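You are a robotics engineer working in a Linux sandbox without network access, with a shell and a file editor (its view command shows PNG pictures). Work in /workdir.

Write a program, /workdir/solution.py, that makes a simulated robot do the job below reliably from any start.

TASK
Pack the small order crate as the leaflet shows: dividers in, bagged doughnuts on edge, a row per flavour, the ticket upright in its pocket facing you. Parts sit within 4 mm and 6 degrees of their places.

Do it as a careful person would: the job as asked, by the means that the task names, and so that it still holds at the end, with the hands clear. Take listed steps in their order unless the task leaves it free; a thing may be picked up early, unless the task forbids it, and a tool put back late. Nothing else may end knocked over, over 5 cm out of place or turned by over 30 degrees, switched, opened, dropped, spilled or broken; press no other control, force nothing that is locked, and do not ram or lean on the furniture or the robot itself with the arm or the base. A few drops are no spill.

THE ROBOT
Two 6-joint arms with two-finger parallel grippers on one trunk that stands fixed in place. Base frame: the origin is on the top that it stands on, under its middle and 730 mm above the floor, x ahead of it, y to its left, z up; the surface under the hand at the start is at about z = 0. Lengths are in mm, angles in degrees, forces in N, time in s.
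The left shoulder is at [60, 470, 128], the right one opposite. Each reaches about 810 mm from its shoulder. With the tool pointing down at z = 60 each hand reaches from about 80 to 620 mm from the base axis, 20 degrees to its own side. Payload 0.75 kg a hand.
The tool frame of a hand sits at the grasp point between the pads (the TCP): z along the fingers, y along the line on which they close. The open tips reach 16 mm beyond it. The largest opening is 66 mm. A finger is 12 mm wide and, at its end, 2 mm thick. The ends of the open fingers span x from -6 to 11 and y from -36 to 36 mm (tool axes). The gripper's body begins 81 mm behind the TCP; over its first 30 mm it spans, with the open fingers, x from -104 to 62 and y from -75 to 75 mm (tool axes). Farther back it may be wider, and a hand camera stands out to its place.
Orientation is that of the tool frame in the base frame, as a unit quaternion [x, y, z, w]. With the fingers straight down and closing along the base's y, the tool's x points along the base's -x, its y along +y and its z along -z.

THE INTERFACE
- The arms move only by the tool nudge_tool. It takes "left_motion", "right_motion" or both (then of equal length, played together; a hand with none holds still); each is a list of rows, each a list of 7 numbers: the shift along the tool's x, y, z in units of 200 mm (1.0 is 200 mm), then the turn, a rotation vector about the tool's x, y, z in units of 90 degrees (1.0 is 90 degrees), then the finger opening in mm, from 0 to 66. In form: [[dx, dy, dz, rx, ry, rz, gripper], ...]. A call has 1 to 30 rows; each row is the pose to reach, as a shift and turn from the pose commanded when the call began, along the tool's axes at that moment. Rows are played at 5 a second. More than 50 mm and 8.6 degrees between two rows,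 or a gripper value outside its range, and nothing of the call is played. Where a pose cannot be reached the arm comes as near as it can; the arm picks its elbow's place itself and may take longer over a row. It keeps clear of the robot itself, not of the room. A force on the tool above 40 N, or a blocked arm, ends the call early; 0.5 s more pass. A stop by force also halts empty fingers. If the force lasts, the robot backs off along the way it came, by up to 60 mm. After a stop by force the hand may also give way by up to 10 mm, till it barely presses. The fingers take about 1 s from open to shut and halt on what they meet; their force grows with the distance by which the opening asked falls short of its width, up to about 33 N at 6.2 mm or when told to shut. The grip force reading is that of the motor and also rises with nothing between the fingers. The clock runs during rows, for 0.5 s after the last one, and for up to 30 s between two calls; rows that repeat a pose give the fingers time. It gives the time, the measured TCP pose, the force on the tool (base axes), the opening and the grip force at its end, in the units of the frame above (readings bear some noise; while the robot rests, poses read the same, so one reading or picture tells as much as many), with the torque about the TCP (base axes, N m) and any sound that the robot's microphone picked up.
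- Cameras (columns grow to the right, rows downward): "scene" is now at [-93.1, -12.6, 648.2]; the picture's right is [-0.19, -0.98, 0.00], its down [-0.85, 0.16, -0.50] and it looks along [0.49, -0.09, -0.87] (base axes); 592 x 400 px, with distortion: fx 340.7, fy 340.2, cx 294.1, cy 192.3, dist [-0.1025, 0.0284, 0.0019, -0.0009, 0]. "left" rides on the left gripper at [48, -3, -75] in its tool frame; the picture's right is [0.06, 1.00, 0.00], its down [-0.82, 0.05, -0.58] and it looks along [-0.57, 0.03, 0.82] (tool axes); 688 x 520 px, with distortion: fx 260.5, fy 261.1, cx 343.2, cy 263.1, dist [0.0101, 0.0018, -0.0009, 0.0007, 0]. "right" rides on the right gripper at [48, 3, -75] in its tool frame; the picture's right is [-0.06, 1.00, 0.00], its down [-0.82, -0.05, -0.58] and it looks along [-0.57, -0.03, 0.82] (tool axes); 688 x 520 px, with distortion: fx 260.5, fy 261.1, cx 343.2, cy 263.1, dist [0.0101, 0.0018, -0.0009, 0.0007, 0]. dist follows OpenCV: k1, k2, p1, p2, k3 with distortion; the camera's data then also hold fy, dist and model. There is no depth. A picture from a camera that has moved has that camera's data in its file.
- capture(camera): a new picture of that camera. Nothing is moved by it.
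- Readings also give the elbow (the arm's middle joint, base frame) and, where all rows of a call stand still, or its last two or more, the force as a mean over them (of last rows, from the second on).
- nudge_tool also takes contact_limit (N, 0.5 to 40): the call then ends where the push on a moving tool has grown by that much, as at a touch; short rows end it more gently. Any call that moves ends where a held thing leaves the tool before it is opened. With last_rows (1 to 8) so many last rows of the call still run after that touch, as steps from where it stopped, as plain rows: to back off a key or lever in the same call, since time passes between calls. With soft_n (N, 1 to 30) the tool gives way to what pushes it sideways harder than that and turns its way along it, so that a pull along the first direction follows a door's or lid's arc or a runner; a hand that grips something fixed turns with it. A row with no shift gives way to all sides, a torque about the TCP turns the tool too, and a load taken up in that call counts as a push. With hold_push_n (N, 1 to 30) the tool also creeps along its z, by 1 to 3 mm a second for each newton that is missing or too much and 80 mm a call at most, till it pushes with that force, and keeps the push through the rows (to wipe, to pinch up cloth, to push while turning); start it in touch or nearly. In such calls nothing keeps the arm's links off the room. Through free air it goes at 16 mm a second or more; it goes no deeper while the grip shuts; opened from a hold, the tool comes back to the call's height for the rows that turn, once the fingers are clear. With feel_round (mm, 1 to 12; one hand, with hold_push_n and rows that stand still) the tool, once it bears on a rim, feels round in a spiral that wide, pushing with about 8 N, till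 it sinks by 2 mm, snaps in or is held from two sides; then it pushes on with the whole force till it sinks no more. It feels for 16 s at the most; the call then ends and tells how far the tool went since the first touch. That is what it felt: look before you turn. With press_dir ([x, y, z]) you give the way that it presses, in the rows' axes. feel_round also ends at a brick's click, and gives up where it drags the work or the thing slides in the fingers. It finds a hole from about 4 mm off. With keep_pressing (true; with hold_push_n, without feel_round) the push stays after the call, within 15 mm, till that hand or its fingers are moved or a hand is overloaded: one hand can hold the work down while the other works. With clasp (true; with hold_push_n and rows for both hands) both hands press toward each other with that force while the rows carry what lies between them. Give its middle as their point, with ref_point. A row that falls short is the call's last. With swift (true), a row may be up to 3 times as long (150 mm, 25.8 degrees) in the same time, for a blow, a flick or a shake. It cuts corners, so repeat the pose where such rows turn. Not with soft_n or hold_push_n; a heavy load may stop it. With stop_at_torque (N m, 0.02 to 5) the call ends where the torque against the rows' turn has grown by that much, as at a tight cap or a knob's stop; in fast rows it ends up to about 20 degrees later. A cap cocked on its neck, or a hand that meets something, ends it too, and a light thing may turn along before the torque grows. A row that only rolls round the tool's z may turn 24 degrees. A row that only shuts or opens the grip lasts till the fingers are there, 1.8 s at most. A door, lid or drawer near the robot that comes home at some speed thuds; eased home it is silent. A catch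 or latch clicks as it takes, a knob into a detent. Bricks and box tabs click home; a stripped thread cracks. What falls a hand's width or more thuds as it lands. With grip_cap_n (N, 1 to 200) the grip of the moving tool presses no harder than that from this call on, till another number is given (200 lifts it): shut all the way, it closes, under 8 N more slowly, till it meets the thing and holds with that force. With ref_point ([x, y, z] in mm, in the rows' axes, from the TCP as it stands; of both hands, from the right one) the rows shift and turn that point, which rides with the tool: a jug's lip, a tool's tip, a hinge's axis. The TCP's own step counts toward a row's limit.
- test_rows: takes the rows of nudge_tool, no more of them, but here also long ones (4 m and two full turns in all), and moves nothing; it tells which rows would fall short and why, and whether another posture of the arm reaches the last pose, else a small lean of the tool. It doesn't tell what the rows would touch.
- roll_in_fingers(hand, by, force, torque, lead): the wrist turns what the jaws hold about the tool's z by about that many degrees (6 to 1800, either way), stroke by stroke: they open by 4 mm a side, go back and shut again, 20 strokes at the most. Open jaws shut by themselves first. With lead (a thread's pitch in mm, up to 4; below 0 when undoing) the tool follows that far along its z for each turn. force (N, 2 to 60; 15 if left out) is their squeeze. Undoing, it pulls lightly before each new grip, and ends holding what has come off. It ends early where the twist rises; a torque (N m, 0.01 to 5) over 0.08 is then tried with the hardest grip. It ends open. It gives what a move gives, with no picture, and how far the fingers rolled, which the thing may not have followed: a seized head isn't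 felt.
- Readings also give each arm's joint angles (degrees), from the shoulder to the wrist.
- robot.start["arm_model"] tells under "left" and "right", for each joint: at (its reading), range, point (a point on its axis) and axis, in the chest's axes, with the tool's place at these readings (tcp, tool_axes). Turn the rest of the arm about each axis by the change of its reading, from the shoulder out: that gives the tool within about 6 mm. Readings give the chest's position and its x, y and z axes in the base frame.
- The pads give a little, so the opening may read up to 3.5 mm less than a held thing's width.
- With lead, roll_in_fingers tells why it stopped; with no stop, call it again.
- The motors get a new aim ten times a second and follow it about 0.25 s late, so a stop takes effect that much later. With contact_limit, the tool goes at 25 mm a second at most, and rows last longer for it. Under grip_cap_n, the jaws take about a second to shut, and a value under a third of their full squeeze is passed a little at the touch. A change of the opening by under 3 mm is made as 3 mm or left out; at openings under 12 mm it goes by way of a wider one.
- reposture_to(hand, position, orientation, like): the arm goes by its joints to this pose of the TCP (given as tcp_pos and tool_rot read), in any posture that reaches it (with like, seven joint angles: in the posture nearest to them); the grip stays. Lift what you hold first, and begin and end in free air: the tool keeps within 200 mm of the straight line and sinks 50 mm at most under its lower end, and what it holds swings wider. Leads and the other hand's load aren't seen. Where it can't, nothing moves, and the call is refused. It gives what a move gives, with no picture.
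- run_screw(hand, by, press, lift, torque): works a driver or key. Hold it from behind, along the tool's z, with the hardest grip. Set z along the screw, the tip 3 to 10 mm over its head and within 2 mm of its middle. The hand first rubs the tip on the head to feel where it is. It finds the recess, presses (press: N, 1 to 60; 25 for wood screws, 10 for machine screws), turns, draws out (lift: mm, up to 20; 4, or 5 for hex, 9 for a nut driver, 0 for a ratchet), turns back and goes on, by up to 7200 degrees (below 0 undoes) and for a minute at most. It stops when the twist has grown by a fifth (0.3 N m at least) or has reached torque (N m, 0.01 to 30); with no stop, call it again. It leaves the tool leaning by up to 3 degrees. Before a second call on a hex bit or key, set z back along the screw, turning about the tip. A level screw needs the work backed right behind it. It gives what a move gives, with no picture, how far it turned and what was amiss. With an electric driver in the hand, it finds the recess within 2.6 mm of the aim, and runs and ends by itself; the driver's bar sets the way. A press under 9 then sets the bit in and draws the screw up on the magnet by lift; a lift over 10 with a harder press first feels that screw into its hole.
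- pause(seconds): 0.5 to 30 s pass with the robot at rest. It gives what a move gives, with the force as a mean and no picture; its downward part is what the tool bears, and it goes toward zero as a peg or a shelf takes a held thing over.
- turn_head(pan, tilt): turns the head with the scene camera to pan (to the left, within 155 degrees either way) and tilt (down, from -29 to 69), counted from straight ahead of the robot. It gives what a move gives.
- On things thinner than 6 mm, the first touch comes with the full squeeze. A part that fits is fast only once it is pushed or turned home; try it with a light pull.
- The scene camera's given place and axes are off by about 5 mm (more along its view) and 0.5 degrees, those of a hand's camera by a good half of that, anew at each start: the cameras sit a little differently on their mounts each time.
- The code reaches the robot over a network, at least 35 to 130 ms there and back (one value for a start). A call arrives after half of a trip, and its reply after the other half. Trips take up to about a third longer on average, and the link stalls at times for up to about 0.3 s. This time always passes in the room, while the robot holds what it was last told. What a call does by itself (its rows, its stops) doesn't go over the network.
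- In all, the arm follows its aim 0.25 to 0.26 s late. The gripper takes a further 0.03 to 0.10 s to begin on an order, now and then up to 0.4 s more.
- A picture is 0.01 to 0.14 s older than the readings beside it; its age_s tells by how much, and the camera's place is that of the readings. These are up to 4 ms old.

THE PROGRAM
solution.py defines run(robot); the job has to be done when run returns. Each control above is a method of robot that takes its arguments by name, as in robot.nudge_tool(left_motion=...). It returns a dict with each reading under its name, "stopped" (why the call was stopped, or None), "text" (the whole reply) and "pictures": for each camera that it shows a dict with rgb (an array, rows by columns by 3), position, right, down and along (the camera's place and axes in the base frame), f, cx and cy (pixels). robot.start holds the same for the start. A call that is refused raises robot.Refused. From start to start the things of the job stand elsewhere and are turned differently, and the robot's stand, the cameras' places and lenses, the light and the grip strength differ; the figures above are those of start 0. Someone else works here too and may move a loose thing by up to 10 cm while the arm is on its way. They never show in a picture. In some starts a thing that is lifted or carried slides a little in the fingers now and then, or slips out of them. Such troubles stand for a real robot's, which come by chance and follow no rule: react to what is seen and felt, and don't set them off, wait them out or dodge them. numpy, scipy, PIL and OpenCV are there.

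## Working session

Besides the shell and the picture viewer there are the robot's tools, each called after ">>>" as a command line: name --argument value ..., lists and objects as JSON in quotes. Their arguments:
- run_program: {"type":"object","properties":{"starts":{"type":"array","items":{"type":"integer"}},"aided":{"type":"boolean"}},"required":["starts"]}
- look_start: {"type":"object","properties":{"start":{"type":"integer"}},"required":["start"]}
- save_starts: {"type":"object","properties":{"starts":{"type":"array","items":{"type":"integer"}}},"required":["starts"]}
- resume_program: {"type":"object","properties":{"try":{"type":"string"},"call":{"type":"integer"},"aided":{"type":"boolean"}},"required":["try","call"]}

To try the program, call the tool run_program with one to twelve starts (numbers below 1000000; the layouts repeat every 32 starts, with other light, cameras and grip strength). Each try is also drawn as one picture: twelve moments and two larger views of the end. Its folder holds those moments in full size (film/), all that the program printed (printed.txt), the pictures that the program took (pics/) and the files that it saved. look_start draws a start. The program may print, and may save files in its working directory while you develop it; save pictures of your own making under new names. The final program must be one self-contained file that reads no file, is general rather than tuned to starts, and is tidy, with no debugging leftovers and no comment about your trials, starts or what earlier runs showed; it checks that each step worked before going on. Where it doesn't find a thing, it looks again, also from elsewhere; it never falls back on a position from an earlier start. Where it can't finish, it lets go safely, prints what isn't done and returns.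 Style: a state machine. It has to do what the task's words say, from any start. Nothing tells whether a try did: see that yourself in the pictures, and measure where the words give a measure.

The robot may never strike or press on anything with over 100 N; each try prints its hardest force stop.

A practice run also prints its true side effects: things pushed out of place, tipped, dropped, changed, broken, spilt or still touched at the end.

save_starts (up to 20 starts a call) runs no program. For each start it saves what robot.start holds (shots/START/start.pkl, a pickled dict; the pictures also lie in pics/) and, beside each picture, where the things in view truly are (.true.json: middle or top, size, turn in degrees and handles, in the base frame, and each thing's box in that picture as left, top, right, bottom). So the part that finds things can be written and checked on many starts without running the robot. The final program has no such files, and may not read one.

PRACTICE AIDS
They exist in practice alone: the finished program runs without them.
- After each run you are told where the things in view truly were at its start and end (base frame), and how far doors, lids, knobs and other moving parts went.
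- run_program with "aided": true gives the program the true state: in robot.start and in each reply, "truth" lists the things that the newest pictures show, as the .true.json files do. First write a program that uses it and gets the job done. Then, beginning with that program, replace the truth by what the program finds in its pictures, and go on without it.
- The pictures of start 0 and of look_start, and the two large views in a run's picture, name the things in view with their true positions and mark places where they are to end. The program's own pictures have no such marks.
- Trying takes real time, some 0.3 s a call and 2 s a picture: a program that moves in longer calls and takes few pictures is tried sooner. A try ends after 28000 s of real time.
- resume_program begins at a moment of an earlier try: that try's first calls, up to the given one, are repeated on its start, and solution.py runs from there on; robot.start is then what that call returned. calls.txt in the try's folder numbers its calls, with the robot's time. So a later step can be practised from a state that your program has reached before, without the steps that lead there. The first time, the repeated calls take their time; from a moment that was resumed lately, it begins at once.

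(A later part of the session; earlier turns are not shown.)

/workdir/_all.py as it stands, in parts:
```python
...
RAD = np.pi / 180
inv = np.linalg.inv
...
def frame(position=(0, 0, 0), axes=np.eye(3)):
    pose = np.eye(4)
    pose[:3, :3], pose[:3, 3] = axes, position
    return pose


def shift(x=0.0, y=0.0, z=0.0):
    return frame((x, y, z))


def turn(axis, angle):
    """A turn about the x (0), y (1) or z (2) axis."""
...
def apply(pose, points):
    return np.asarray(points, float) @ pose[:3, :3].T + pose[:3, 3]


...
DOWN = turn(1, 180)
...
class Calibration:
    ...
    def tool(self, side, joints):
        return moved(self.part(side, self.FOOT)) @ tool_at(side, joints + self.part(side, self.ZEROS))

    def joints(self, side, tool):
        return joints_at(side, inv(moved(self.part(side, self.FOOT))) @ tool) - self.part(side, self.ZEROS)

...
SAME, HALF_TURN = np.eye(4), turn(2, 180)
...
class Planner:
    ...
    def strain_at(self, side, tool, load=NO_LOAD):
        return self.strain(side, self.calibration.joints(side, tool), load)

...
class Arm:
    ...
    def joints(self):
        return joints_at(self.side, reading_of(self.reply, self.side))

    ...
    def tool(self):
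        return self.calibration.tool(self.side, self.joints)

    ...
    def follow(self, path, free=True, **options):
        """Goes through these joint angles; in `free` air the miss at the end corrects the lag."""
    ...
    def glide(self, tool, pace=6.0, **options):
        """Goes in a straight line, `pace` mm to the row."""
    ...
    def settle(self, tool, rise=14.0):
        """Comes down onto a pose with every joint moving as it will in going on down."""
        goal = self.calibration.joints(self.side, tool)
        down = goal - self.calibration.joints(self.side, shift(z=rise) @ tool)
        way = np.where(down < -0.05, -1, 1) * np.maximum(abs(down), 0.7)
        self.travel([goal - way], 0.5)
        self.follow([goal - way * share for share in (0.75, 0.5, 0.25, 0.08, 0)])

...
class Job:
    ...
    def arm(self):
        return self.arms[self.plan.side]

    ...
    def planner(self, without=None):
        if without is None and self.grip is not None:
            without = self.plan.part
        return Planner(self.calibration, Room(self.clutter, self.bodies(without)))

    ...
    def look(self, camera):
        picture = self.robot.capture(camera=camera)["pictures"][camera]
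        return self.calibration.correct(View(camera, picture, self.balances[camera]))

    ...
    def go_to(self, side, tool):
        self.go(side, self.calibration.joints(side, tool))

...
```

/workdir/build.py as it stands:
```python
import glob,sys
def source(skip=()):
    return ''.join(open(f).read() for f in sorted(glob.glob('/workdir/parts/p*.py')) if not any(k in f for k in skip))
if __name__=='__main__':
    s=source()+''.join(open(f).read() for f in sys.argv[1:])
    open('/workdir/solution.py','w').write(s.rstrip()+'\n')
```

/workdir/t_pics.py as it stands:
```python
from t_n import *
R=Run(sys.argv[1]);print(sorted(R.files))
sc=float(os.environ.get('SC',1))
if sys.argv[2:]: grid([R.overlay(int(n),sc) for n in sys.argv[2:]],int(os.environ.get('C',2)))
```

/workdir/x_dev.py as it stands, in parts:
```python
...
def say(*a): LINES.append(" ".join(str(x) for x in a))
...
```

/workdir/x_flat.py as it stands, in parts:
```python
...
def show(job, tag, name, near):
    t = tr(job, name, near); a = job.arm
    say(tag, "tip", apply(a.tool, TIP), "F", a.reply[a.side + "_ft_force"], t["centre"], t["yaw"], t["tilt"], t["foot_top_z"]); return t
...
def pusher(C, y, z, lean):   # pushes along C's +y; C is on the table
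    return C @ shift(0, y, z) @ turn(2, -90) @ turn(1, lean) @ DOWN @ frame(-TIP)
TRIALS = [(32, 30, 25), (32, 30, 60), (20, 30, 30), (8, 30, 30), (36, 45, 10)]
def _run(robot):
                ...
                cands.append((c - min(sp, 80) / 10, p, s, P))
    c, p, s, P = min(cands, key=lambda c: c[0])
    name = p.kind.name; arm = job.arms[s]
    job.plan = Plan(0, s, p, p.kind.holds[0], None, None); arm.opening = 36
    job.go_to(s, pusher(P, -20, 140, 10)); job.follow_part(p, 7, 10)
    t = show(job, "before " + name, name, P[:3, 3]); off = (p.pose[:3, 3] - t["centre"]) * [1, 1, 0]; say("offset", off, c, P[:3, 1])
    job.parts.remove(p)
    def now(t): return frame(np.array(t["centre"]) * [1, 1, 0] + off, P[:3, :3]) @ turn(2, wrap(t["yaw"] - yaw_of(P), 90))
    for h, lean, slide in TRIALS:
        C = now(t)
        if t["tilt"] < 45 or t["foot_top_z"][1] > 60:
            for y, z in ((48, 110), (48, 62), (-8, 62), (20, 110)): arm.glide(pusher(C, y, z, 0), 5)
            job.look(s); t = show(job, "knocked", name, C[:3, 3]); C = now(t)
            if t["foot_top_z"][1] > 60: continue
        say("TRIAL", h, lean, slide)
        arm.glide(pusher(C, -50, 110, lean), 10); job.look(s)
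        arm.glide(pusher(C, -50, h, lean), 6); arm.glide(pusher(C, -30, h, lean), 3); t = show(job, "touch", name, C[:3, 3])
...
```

```bash
cd /workdir && export OMP_NUM_THREADS=1 OPENBLAS_NUM_THREADS=1 && sed -n '/before/,$p' runs/018_start2/notes.txt | cut -c1-150; python t_pics.py 018_start2
```

```text
before chocolate tip [198.  333.8 140.8] F [1.9, -2.7, 0.9] [217.0, 349.0, 36.0] -54.0 0 [0.0, 72.0]
offset [5.4 0.1 0. ] 1.1390705498910623 [0.8 0.6 0. ]
knocked tip [239.2 361.4 109.7] F [0.0, -1.0, -1.8] [150.0, 305.0, 21.0] -57.0 90 [0.0, 41.0]
TRIAL 32 30 25
touch tip [130.7 287.3  32.4] F [-0.5, -2.1, -1.3] [154.0, 307.0, 21.0] -57.0 90 [0.0, 41.0]
arc 10 tip [138.4 294.3  43.7] F [-0.1, -3.0, -1.5] [156.0, 309.0, 21.0] -55.0 90 [0.0, 41.0]
arc 20 tip [149.8 300.4  53.8] F [-1.0, -2.6, -1.1] [156.0, 309.0, 21.0] -55.0 90 [0.0, 41.0]
arc 35 tip [166.6 313.1  67.9] F [0.8, -4.0, -0.9] [156.0, 309.0, 21.0] -55.0 90 [0.0, 41.0]
arc 50 tip [188.3 327.   75.2] F [-1.5, -2.4, -0.4] [156.0, 309.0, 21.0] -55.0 90 [0.0, 41.0]
arc 70 tip [216.5 344.2  77.7] F [0.5, -2.6, -0.2] [156.0, 309.0, 21.0] -55.0 90 [0.0, 41.0]
after tip [194.3 331.7 122.9] F [0.5, 0.1, -2.5] [156.0, 309.0, 21.0] -55.0 90 [0.0, 41.0]
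back tip [141.1 294.2 110.5] F [1.1, -0.6, -2.4] [85.0, 260.0, 21.0] -55.0 90 [0.0, 41.0]
TRIAL 32 30 60
touch tip [ 65.2 242.8  32.1] F [-1.2, -3.3, -0.9] [89.0, 262.0, 21.0] -55.0 90 [0.0, 41.0]
arc 10 tip [ 77.3 251.8  42.4] F [-0.8, -2.6, -0.8] [92.0, 265.0, 21.0] -54.0 90 [0.0, 41.0]
arc 20 tip [ 92.4 261.   53.6] F [-1.5, -3.3, -0.3] [92.0, 265.0, 21.0] -54.0 90 [0.0, 41.0]
arc 35 tip [116.7 277.6  67.4] F [-0.6, -3.4, -0.3] [92.0, 265.0, 21.0] -54.0 90 [0.0, 41.0]
arc 50 tip [140.7 295.5  75. ] F [-0.1, -2.9, -0.8] [92.0, 265.0, 21.0] -54.0 90 [0.0, 41.0]
arc 70 tip [177.7 321.7  77.8] F [0.2, -2.4, 0.0] [92.0, 265.0, 21.0] -54.0 90 [0.0, 41.0]
after tip [158.2 307.  121.7] F [1.3, -0.9, -2.8] [92.0, 265.0, 21.0] -54.0 90 [0.0, 41.0]
back tip [ 77.5 251.6 109.3] F [0.6, -0.7, -2.8] [21.0, 213.0, 21.0] -55.0 90 [0.0, 41.0]
TRIAL 20 30 30
touch tip [  1.6 195.2  19.3] F [-1.6, -4.2, -1.5] [26.0, 215.0, 21.0] -56.0 90 [0.0, 41.0]
arc 10 tip [  9.1 201.3  32.9] F [-2.2, -3.4, -1.5] [33.0, 221.0, 21.0] -55.0 90 [0.0, 41.0]
arc 20 tip [ 16.2 207.8  43.3] F [-1.8, -3.1, -1.1] [36.0, 223.0, 21.0] -54.0 90 [0.0, 41.0]
arc 35 tip [ 34.3 218.4  57.1] F [0.2, -2.5, -1.1] [36.0, 223.0, 21.0] -54.0 90 [0.0, 41.0]
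arc 50 tip [ 52.3 231.4  68. ] F [-1.4, -3.1, -0.8] [36.0, 223.0, 21.0] -54.0 90 [0.0, 41.0]
arc 70 tip [ 81.  251.5  74.7] F [-1.5, -3.3, -1.0] [36.0, 223.0, 21.0] -54.0 90 [0.0, 41.0]
after tip [ 60.4 236.9 118.9] F [0.6, -0.1, -2.6] [36.0, 223.0, 21.0] -54.0 90 [0.0, 41.0]
back tip [ 22.  208.9 109.8] F [0.3, -0.8, -2.9] [-34.0, 171.0, 21.0] -55.0 90 [0.0, 41.0]
TRIAL 8 30 30
touch tip [-57.5 152.2  10.5] F [-5.8, -3.8, 4.5] [-34.0, 171.0, 21.0] -55.0 90 [0.0, 41.0]
arc 10 tip [-46.3 158.3  18.2] F [-1.9, -3.3, -1.3] [-21.0, 177.0, 21.0] -55.0 90 [0.0, 41.0]
arc 20 tip [-39.7 163.3  30.4] F [-2.0, -3.1, -1.1] [-15.0, 182.0, 21.0] -55.0 90 [0.0, 41.0]
arc 35 tip [-24.7 174.4  46. ] F [-1.1, -4.0, -0.9] [-9.0, 185.0, 21.0] -53.0 90 [0.0, 41.0]
arc 50 tip [ -8.1 186.   57.8] F [-2.1, -3.1, -1.2] [-9.0, 185.0, 21.0] -53.0 90 [0.0, 41.0]
arc 70 tip [ 19.4 203.1  69.6] F [-1.9, -3.8, 0.2] [-9.0, 185.0, 21.0] -53.0 90 [0.0, 41.0]
after tip [ -0.9 188.9 114.2] F [1.7, 2.0, -1.8] [-9.0, 185.0, 21.0] -53.0 90 [0.0, 41.0]
  reply nudge_tool {'heard': 'thud'}
  reply nudge_tool {'heard': 'thud'}
back tip [-23.2 170.5 109.2] F [0.3, 0.6, -2.5] [143.0, 179.0, 36.0] -136.0 0 [0.0, 72.0]
knocked tip [163.5 191.5 110.5] F [0.6, -0.4, -2.9] [127.0, 163.0, 36.0] -135.0 0 [0.0, 72.0]
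[7, 9, 11, 13, 15, 17, 20, 22, 24, 27, 32, 34, 43, 49, 51, 60, 66, 68, 77, 83, 85, 94, 100, 106]
```

```bash
cd /workdir && export OMP_NUM_THREADS=1 OPENBLAS_NUM_THREADS=1
python - <<'E'
s=open('x_flat.py').read()
a=s.index('    for h, lean, slide in TRIALS')
s=s[:a].replace('TRIALS = [(32, 30, 25), (32, 30, 60), (20, 30, 30), (8, 30, 30), (36, 45, 10)]','TRIALS = [(10, 3, 15), (18, 3, 15), (10, 5, 5), (14, 1.5, 25)]')+'''    BT = np.array([7.6, -33, 16.5])
    for roll, press, slide in TRIALS:
        C = now(t)
        if t["tilt"] < 45 or t["foot_top_z"][1] > 60:
            arm.opening = 20
            for y, z in ((-40, 110), (-40, 66), (12, 66), (0, 110)): arm.glide(pusher(C @ HALF_TURN, y, z, 0) , 5) if 0 else arm.glide(pusher(C, -y + 8, z, 0), 4)
            job.look(s); t = show(job, "knocked", name, C[:3, 3]); C = now(t)
            if t["foot_top_z"][1] > 60: continue
        say("TRIAL", roll, press, slide)
        arm.opening = 66
        hB = 41 - 66 * np.sin(roll * RAD)
        nests = [C @ shift(0, -36, hB) @ turn(0, roll) @ DOWN @ frame(-BT), C @ shift(0, -36, hB) @ turn(0, roll) @ DOWN @ HALF_TURN @ frame(-BT * [1, -1, 1])]
        N = min(nests, key=lambda T: job.planner().strain_at(s, T))
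        def nest(a, y=0, z=0):
            Q = C @ shift(0, 36 + y, z) @ turn(0, -a) @ shift(0, -36, 0) @ inv(C)
            R = C @ turn(0, -min(a, 32)) @ inv(C)
            B = apply(C, (0, -36, hB))
            return frame(apply(Q, B), R[:3, :3]) @ frame(-B) @ N
        job.go_to(s, nest(0, -8, 70)); job.look(s)
        arm.settle(nest(0, -6, 12)); arm.glide(nest(0, -6, 4), 3); arm.glide(nest(0, 2, 4), 3); t = show(job, "touch", name, C[:3, 3])
        arm.glide(nest(0, 2, -press), 2, free=False); t = show(job, "press z %.1f" % (arm.tool[2, 3] - N[2, 3]), name, C[:3, 3])
        try:
            last = 0
            for a in (10, 20, 32, 50, 70):
                arm.follow([job.calibration.joints(s, nest(b, 2 + slide * min(b / 45, 1), -press)) for b in np.arange(last + 2, a + 1, 2)], free=False); last = a
                t = show(job, "arc %d" % a, name, np.array(t["centre"]))
        except Stopped as e: say("stopped", e)
        arm.glide(shift(z=60) @ arm.tool, 6); job.look(s); t = show(job, "after", name, np.array(t["centre"]))
'''
open('x_flat.py','w').write(s)
E
python build.py x_dev.py x_flat.py
```

```text
(no output)
```

>>> run_program --starts '[2]' --aided true

```text
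start 2: the program ran to its end; ended at 214 s after 88 calls; force stops 0; side effects: none; picture: runs/019_start2/film.png
truly, at the start (base frame, mm): small order crate middle [332.0, -70.0, 37.0], turned -90.0 degrees; sealed strawberry doughnut middle [271.0, 135.0, 40.0], turned -90.0 degrees; sealed strawberry doughnut middle [449.0, 333.0, 36.0], turned -73.0 degrees; sealed strawberry doughnut middle [158.0, -27.0, 36.0], turned 91.0 degrees; sealed chocolate doughnut middle [217.0, 349.0, 36.0], turned -54.0 degrees; sealed chocolate doughnut middle [143.0, 179.0, 36.0], turned -136.0 degrees; sealed chocolate doughnut middle [195.0, -384.0, 36.0], turned -150.0 degrees; sealed pineapple doughnut middle [563.0, 194.0, 36.0], turned 13.0 degrees; sealed pineapple doughnut middle [139.0, -264.0, 36.0], turned 44.0 degrees; sealed pineapple doughnut middle [466.0, -257.0, 36.0], turned -78.0 degrees; crate divider middle [302.0, -476.0, 46.0], turned -91.0 degrees; crate divider middle [301.0, -516.0, 46.0], turned -91.0 degrees; order ticket middle [302.0, 357.0, 39.0], turned -79.0 degrees; sealed blueberry doughnut middle [328.0, 135.0, 40.0], turned -90.0 degrees; sealed blueberry doughnut middle [385.0, -359.0, 40.0], turned -90.0 degrees; ribbed steel tray middle [328.0, 177.0, 8.0], turned -90.0 degrees
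truly, at the end (base frame, mm): small order crate middle [332.0, -70.0, 37.0], turned -90.0 degrees; sealed strawberry doughnut middle [271.0, 135.0, 40.0], turned -90.0 degrees; sealed strawberry doughnut middle [449.0, 333.0, 36.0], turned -73.0 degrees; sealed strawberry doughnut middle [158.0, -27.0, 36.0], turned 91.0 degrees; sealed chocolate doughnut middle [185.0, 327.0, 21.0], turned -57.0 degrees; sealed chocolate doughnut middle [143.0, 179.0, 36.0], turned -136.0 degrees; sealed chocolate doughnut middle [195.0, -384.0, 36.0], turned -150.0 degrees; sealed pineapple doughnut middle [563.0, 194.0, 36.0], turned 13.0 degrees; sealed pineapple doughnut middle [139.0, -264.0, 36.0], turned 44.0 degrees; sealed pineapple doughnut middle [466.0, -257.0, 36.0], turned -78.0 degrees; crate divider middle [302.0, -476.0, 46.0], turned -91.0 degrees; crate divider middle [301.0, -516.0, 46.0], turned -91.0 degrees; order ticket middle [305.0, 358.0, 39.0], turned -80.0 degrees; ticket holder middle [303.0, 358.0, 12.0], turned -80.0 degrees; plunger knob middle [316.0, 500.0, 15.0], turned -90.0 degrees; ribbed steel tray middle [328.0, 177.0, 8.0], turned -90.0 degrees
448.3/1 365.5/1 120.4/1 134.9/0 167.3/0 280.2/46 310.5/46 347.6/46 172.9/46 172.4/12 131.6/12 446.9/10
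cpu 28
```

```bash
cd /workdir && sed -n '/before/,$p' runs/019_start2/notes.txt | cut -c1-150
```

```text
before chocolate tip [198.2 333.5 140.7] F [1.9, -2.7, 0.9] [217.0, 349.0, 36.0] -54.0 0 [0.0, 72.0]
offset [5.5 0.3 0. ] 1.2436034557662055 [0.8 0.6 0. ]
knocked tip [229.9 355.  110.1] F [0.8, -0.7, -2.7] [154.0, 306.0, 21.0] -53.0 90 [0.0, 41.0]
TRIAL 10 3 15
touch tip [156.1 306.5  39. ] F [0.4, -2.7, 0.0] [155.0, 307.0, 21.0] -54.0 90 [0.0, 41.0]
press z -2.9 tip [158.1 307.5  32.4] F [-1.9, -1.1, 6.7] [157.0, 308.0, 21.0] -53.0 90 [0.0, 41.0]
arc 10 tip [164.  313.9  38.6] F [2.0, -3.1, -0.9] [160.0, 311.0, 21.0] -54.0 90 [0.0, 41.0]
arc 20 tip [174.7 320.3  44. ] F [-2.8, 2.2, -0.9] [160.0, 311.0, 21.0] -54.0 90 [0.0, 41.0]
arc 32 tip [186.  328.9  49.6] F [-1.6, 0.7, -0.8] [160.0, 311.0, 21.0] -54.0 90 [0.0, 41.0]
arc 50 tip [207.5 344.9  59.4] F [-2.5, 0.5, -0.7] [160.0, 311.0, 21.0] -54.0 90 [0.0, 41.0]
arc 70 tip [227.7 360.9  63.3] F [-2.2, 0.4, -0.1] [160.0, 311.0, 21.0] -54.0 90 [0.0, 41.0]
after tip [229.2 361.6 122.9] F [0.6, 0.7, -2.8] [160.0, 311.0, 21.0] -54.0 90 [0.0, 41.0]
TRIAL 18 3 15
touch tip [162.1 311.2  34.9] F [0.7, -2.9, -0.7] [162.0, 312.0, 21.0] -54.0 90 [0.0, 41.0]
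press z -1.5 tip [162.4 311.3  29.2] F [0.1, 0.1, 6.4] [162.0, 312.0, 21.0] -54.0 90 [0.0, 41.0]
arc 10 tip [168.  317.5  34.1] F [1.1, -2.3, -0.4] [168.0, 317.0, 21.0] -54.0 90 [0.0, 41.0]
arc 20 tip [178.6 321.3  40.5] F [-0.7, 0.2, -1.6] [170.0, 318.0, 21.0] -55.0 90 [0.0, 41.0]
arc 32 tip [189.1 330.4  45.5] F [-2.8, 0.5, -0.2] [170.0, 318.0, 21.0] -55.0 90 [0.0, 41.0]
arc 50 tip [208.5 346.3  56.8] F [-2.5, -0.3, -1.0] [170.0, 318.0, 21.0] -55.0 90 [0.0, 41.0]
arc 70 tip [229.7 359.6  64.3] F [-3.0, 1.2, -0.6] [170.0, 318.0, 21.0] -55.0 90 [0.0, 41.0]
after tip [230.  360.  124.5] F [0.3, 0.3, -2.4] [170.0, 318.0, 21.0] -55.0 90 [0.0, 41.0]
TRIAL 10 5 5
touch tip [172.2 319.7  39.2] F [1.6, -2.8, 0.0] [171.0, 319.0, 21.0] -55.0 90 [0.0, 41.0]
press z -3.5 tip [174.2 319.6  31.7] F [-0.9, 0.6, 8.1] [173.0, 320.0, 21.0] -55.0 89 [0.0, 42.0]
arc 10 tip [180.1 323.   37.9] F [0.2, -0.6, -3.1] [176.0, 322.0, 21.0] -56.0 90 [0.0, 41.0]
arc 20 tip [187.1 329.4  42.9] F [-2.1, 1.6, -1.6] [176.0, 322.0, 21.0] -56.0 90 [0.0, 41.0]
arc 32 tip [195.7 336.1  46.4] F [-2.6, 0.8, -0.1] [176.0, 322.0, 21.0] -56.0 90 [0.0, 41.0]
arc 50 tip [216.5 348.9  56.5] F [-3.1, -0.2, -0.4] [176.0, 322.0, 21.0] -56.0 90 [0.0, 41.0]
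arc 70 tip [236.9 364.5  60.6] F [-3.1, -0.9, 0.2] [176.0, 322.0, 21.0] -56.0 90 [0.0, 41.0]
after tip [237.6 364.4 121. ] F [0.1, -0.1, -3.0] [176.0, 322.0, 21.0] -56.0 90 [0.0, 41.0]
TRIAL 14 1.5 25
touch tip [178.1 322.3  38.9] F [0.0, -2.1, 0.6] [178.0, 323.0, 21.0] -56.0 90 [0.0, 41.0]
press z -1.3 tip [178.1 322.8  31.7] F [0.3, -0.9, 1.5] [178.0, 323.0, 21.0] -56.0 90 [0.0, 41.0]
arc 10 tip [188.5 328.6  39. ] F [0.8, -0.9, -2.6] [185.0, 327.0, 21.0] -57.0 90 [0.0, 41.0]
arc 20 tip [200.3 336.9  43. ] F [-1.7, 1.6, 0.0] [185.0, 327.0, 21.0] -57.0 90 [0.0, 41.0]
arc 32 tip [212.9 345.9  47.4] F [-2.3, 1.2, -1.9] [185.0, 327.0, 21.0] -57.0 90 [0.0, 41.0]
arc 50 tip [236.  362.6  59. ] F [-4.0, 0.3, -0.2] [185.0, 327.0, 21.0] -57.0 90 [0.0, 41.0]
arc 70 tip [258.  376.9  65.6] F [-3.2, -0.7, 0.9] [185.0, 327.0, 21.0] -57.0 90 [0.0, 41.0]
after tip [258.6 377.1 125.3] F [1.0, 0.1, -2.0] [185.0, 327.0, 21.0] -57.0 90 [0.0, 41.0]
```

```bash
cd /workdir && ls && wc -l parts/*.py && cat build.py
```

```text
__pycache__
_all.py
build.py
cal.pkl
campose.pkl
cfit.py
cfit2.py
cfit3.py
cfit4.py
dev.py
devlib.py
dn.pkl
fr.py
geo.py
kin.py
lay.py
mont.py
parts
pics
plotlay.py
poses0.pkl
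poses1.pkl
poses2.pkl
rep.py
runs
shots
solution.py
start0
sub.py
t_arm.py
t_cal.py
t_cal2.py
t_cal3.py
t_crate.py
t_dn0.py
t_dn1.py
t_dn2.py
t_dn3.py
t_dn4.py
t_dn5.py
t_dv0.py
t_ekf.py
t_fing.py
t_fr.py
t_glob.py
t_gr.py
t_h2.py
t_held.py
t_n.py
t_o.py
t_pics.py
t_plan.py
t_probe.py
t_rep.py
t_room.py
t_scene.py
t_scene2.py
t_seat.py
t_slide.py
t_tk.py
t_top.py
t_tr.py
t_wall.py
topv.py
tri.py
world.pkl
x_arm.py
x_dev.py
x_flat.py
x_probe.py
zoom.py
   92 parts/p1_geometry.py
  109 parts/p2_kinematics.py
  230 parts/p3_vision.py
  148 parts/p4_shapes.py
  146 parts/p5_search.py
  294 parts/p6_plan.py
  151 parts/p7_arm.py
  471 parts/p8_job.py
 1641 total
import glob,sys
def source(skip=()):
    return ''.join(open(f).read() for f in sorted(glob.glob('/workdir/parts/p*.py')) if not any(k in f for k in skip))
if __name__=='__main__':
    s=source()+''.join(open(f).read() for f in sys.argv[1:])
    open('/workdir/solution.py','w').write(s.rstrip()+'\n')
```

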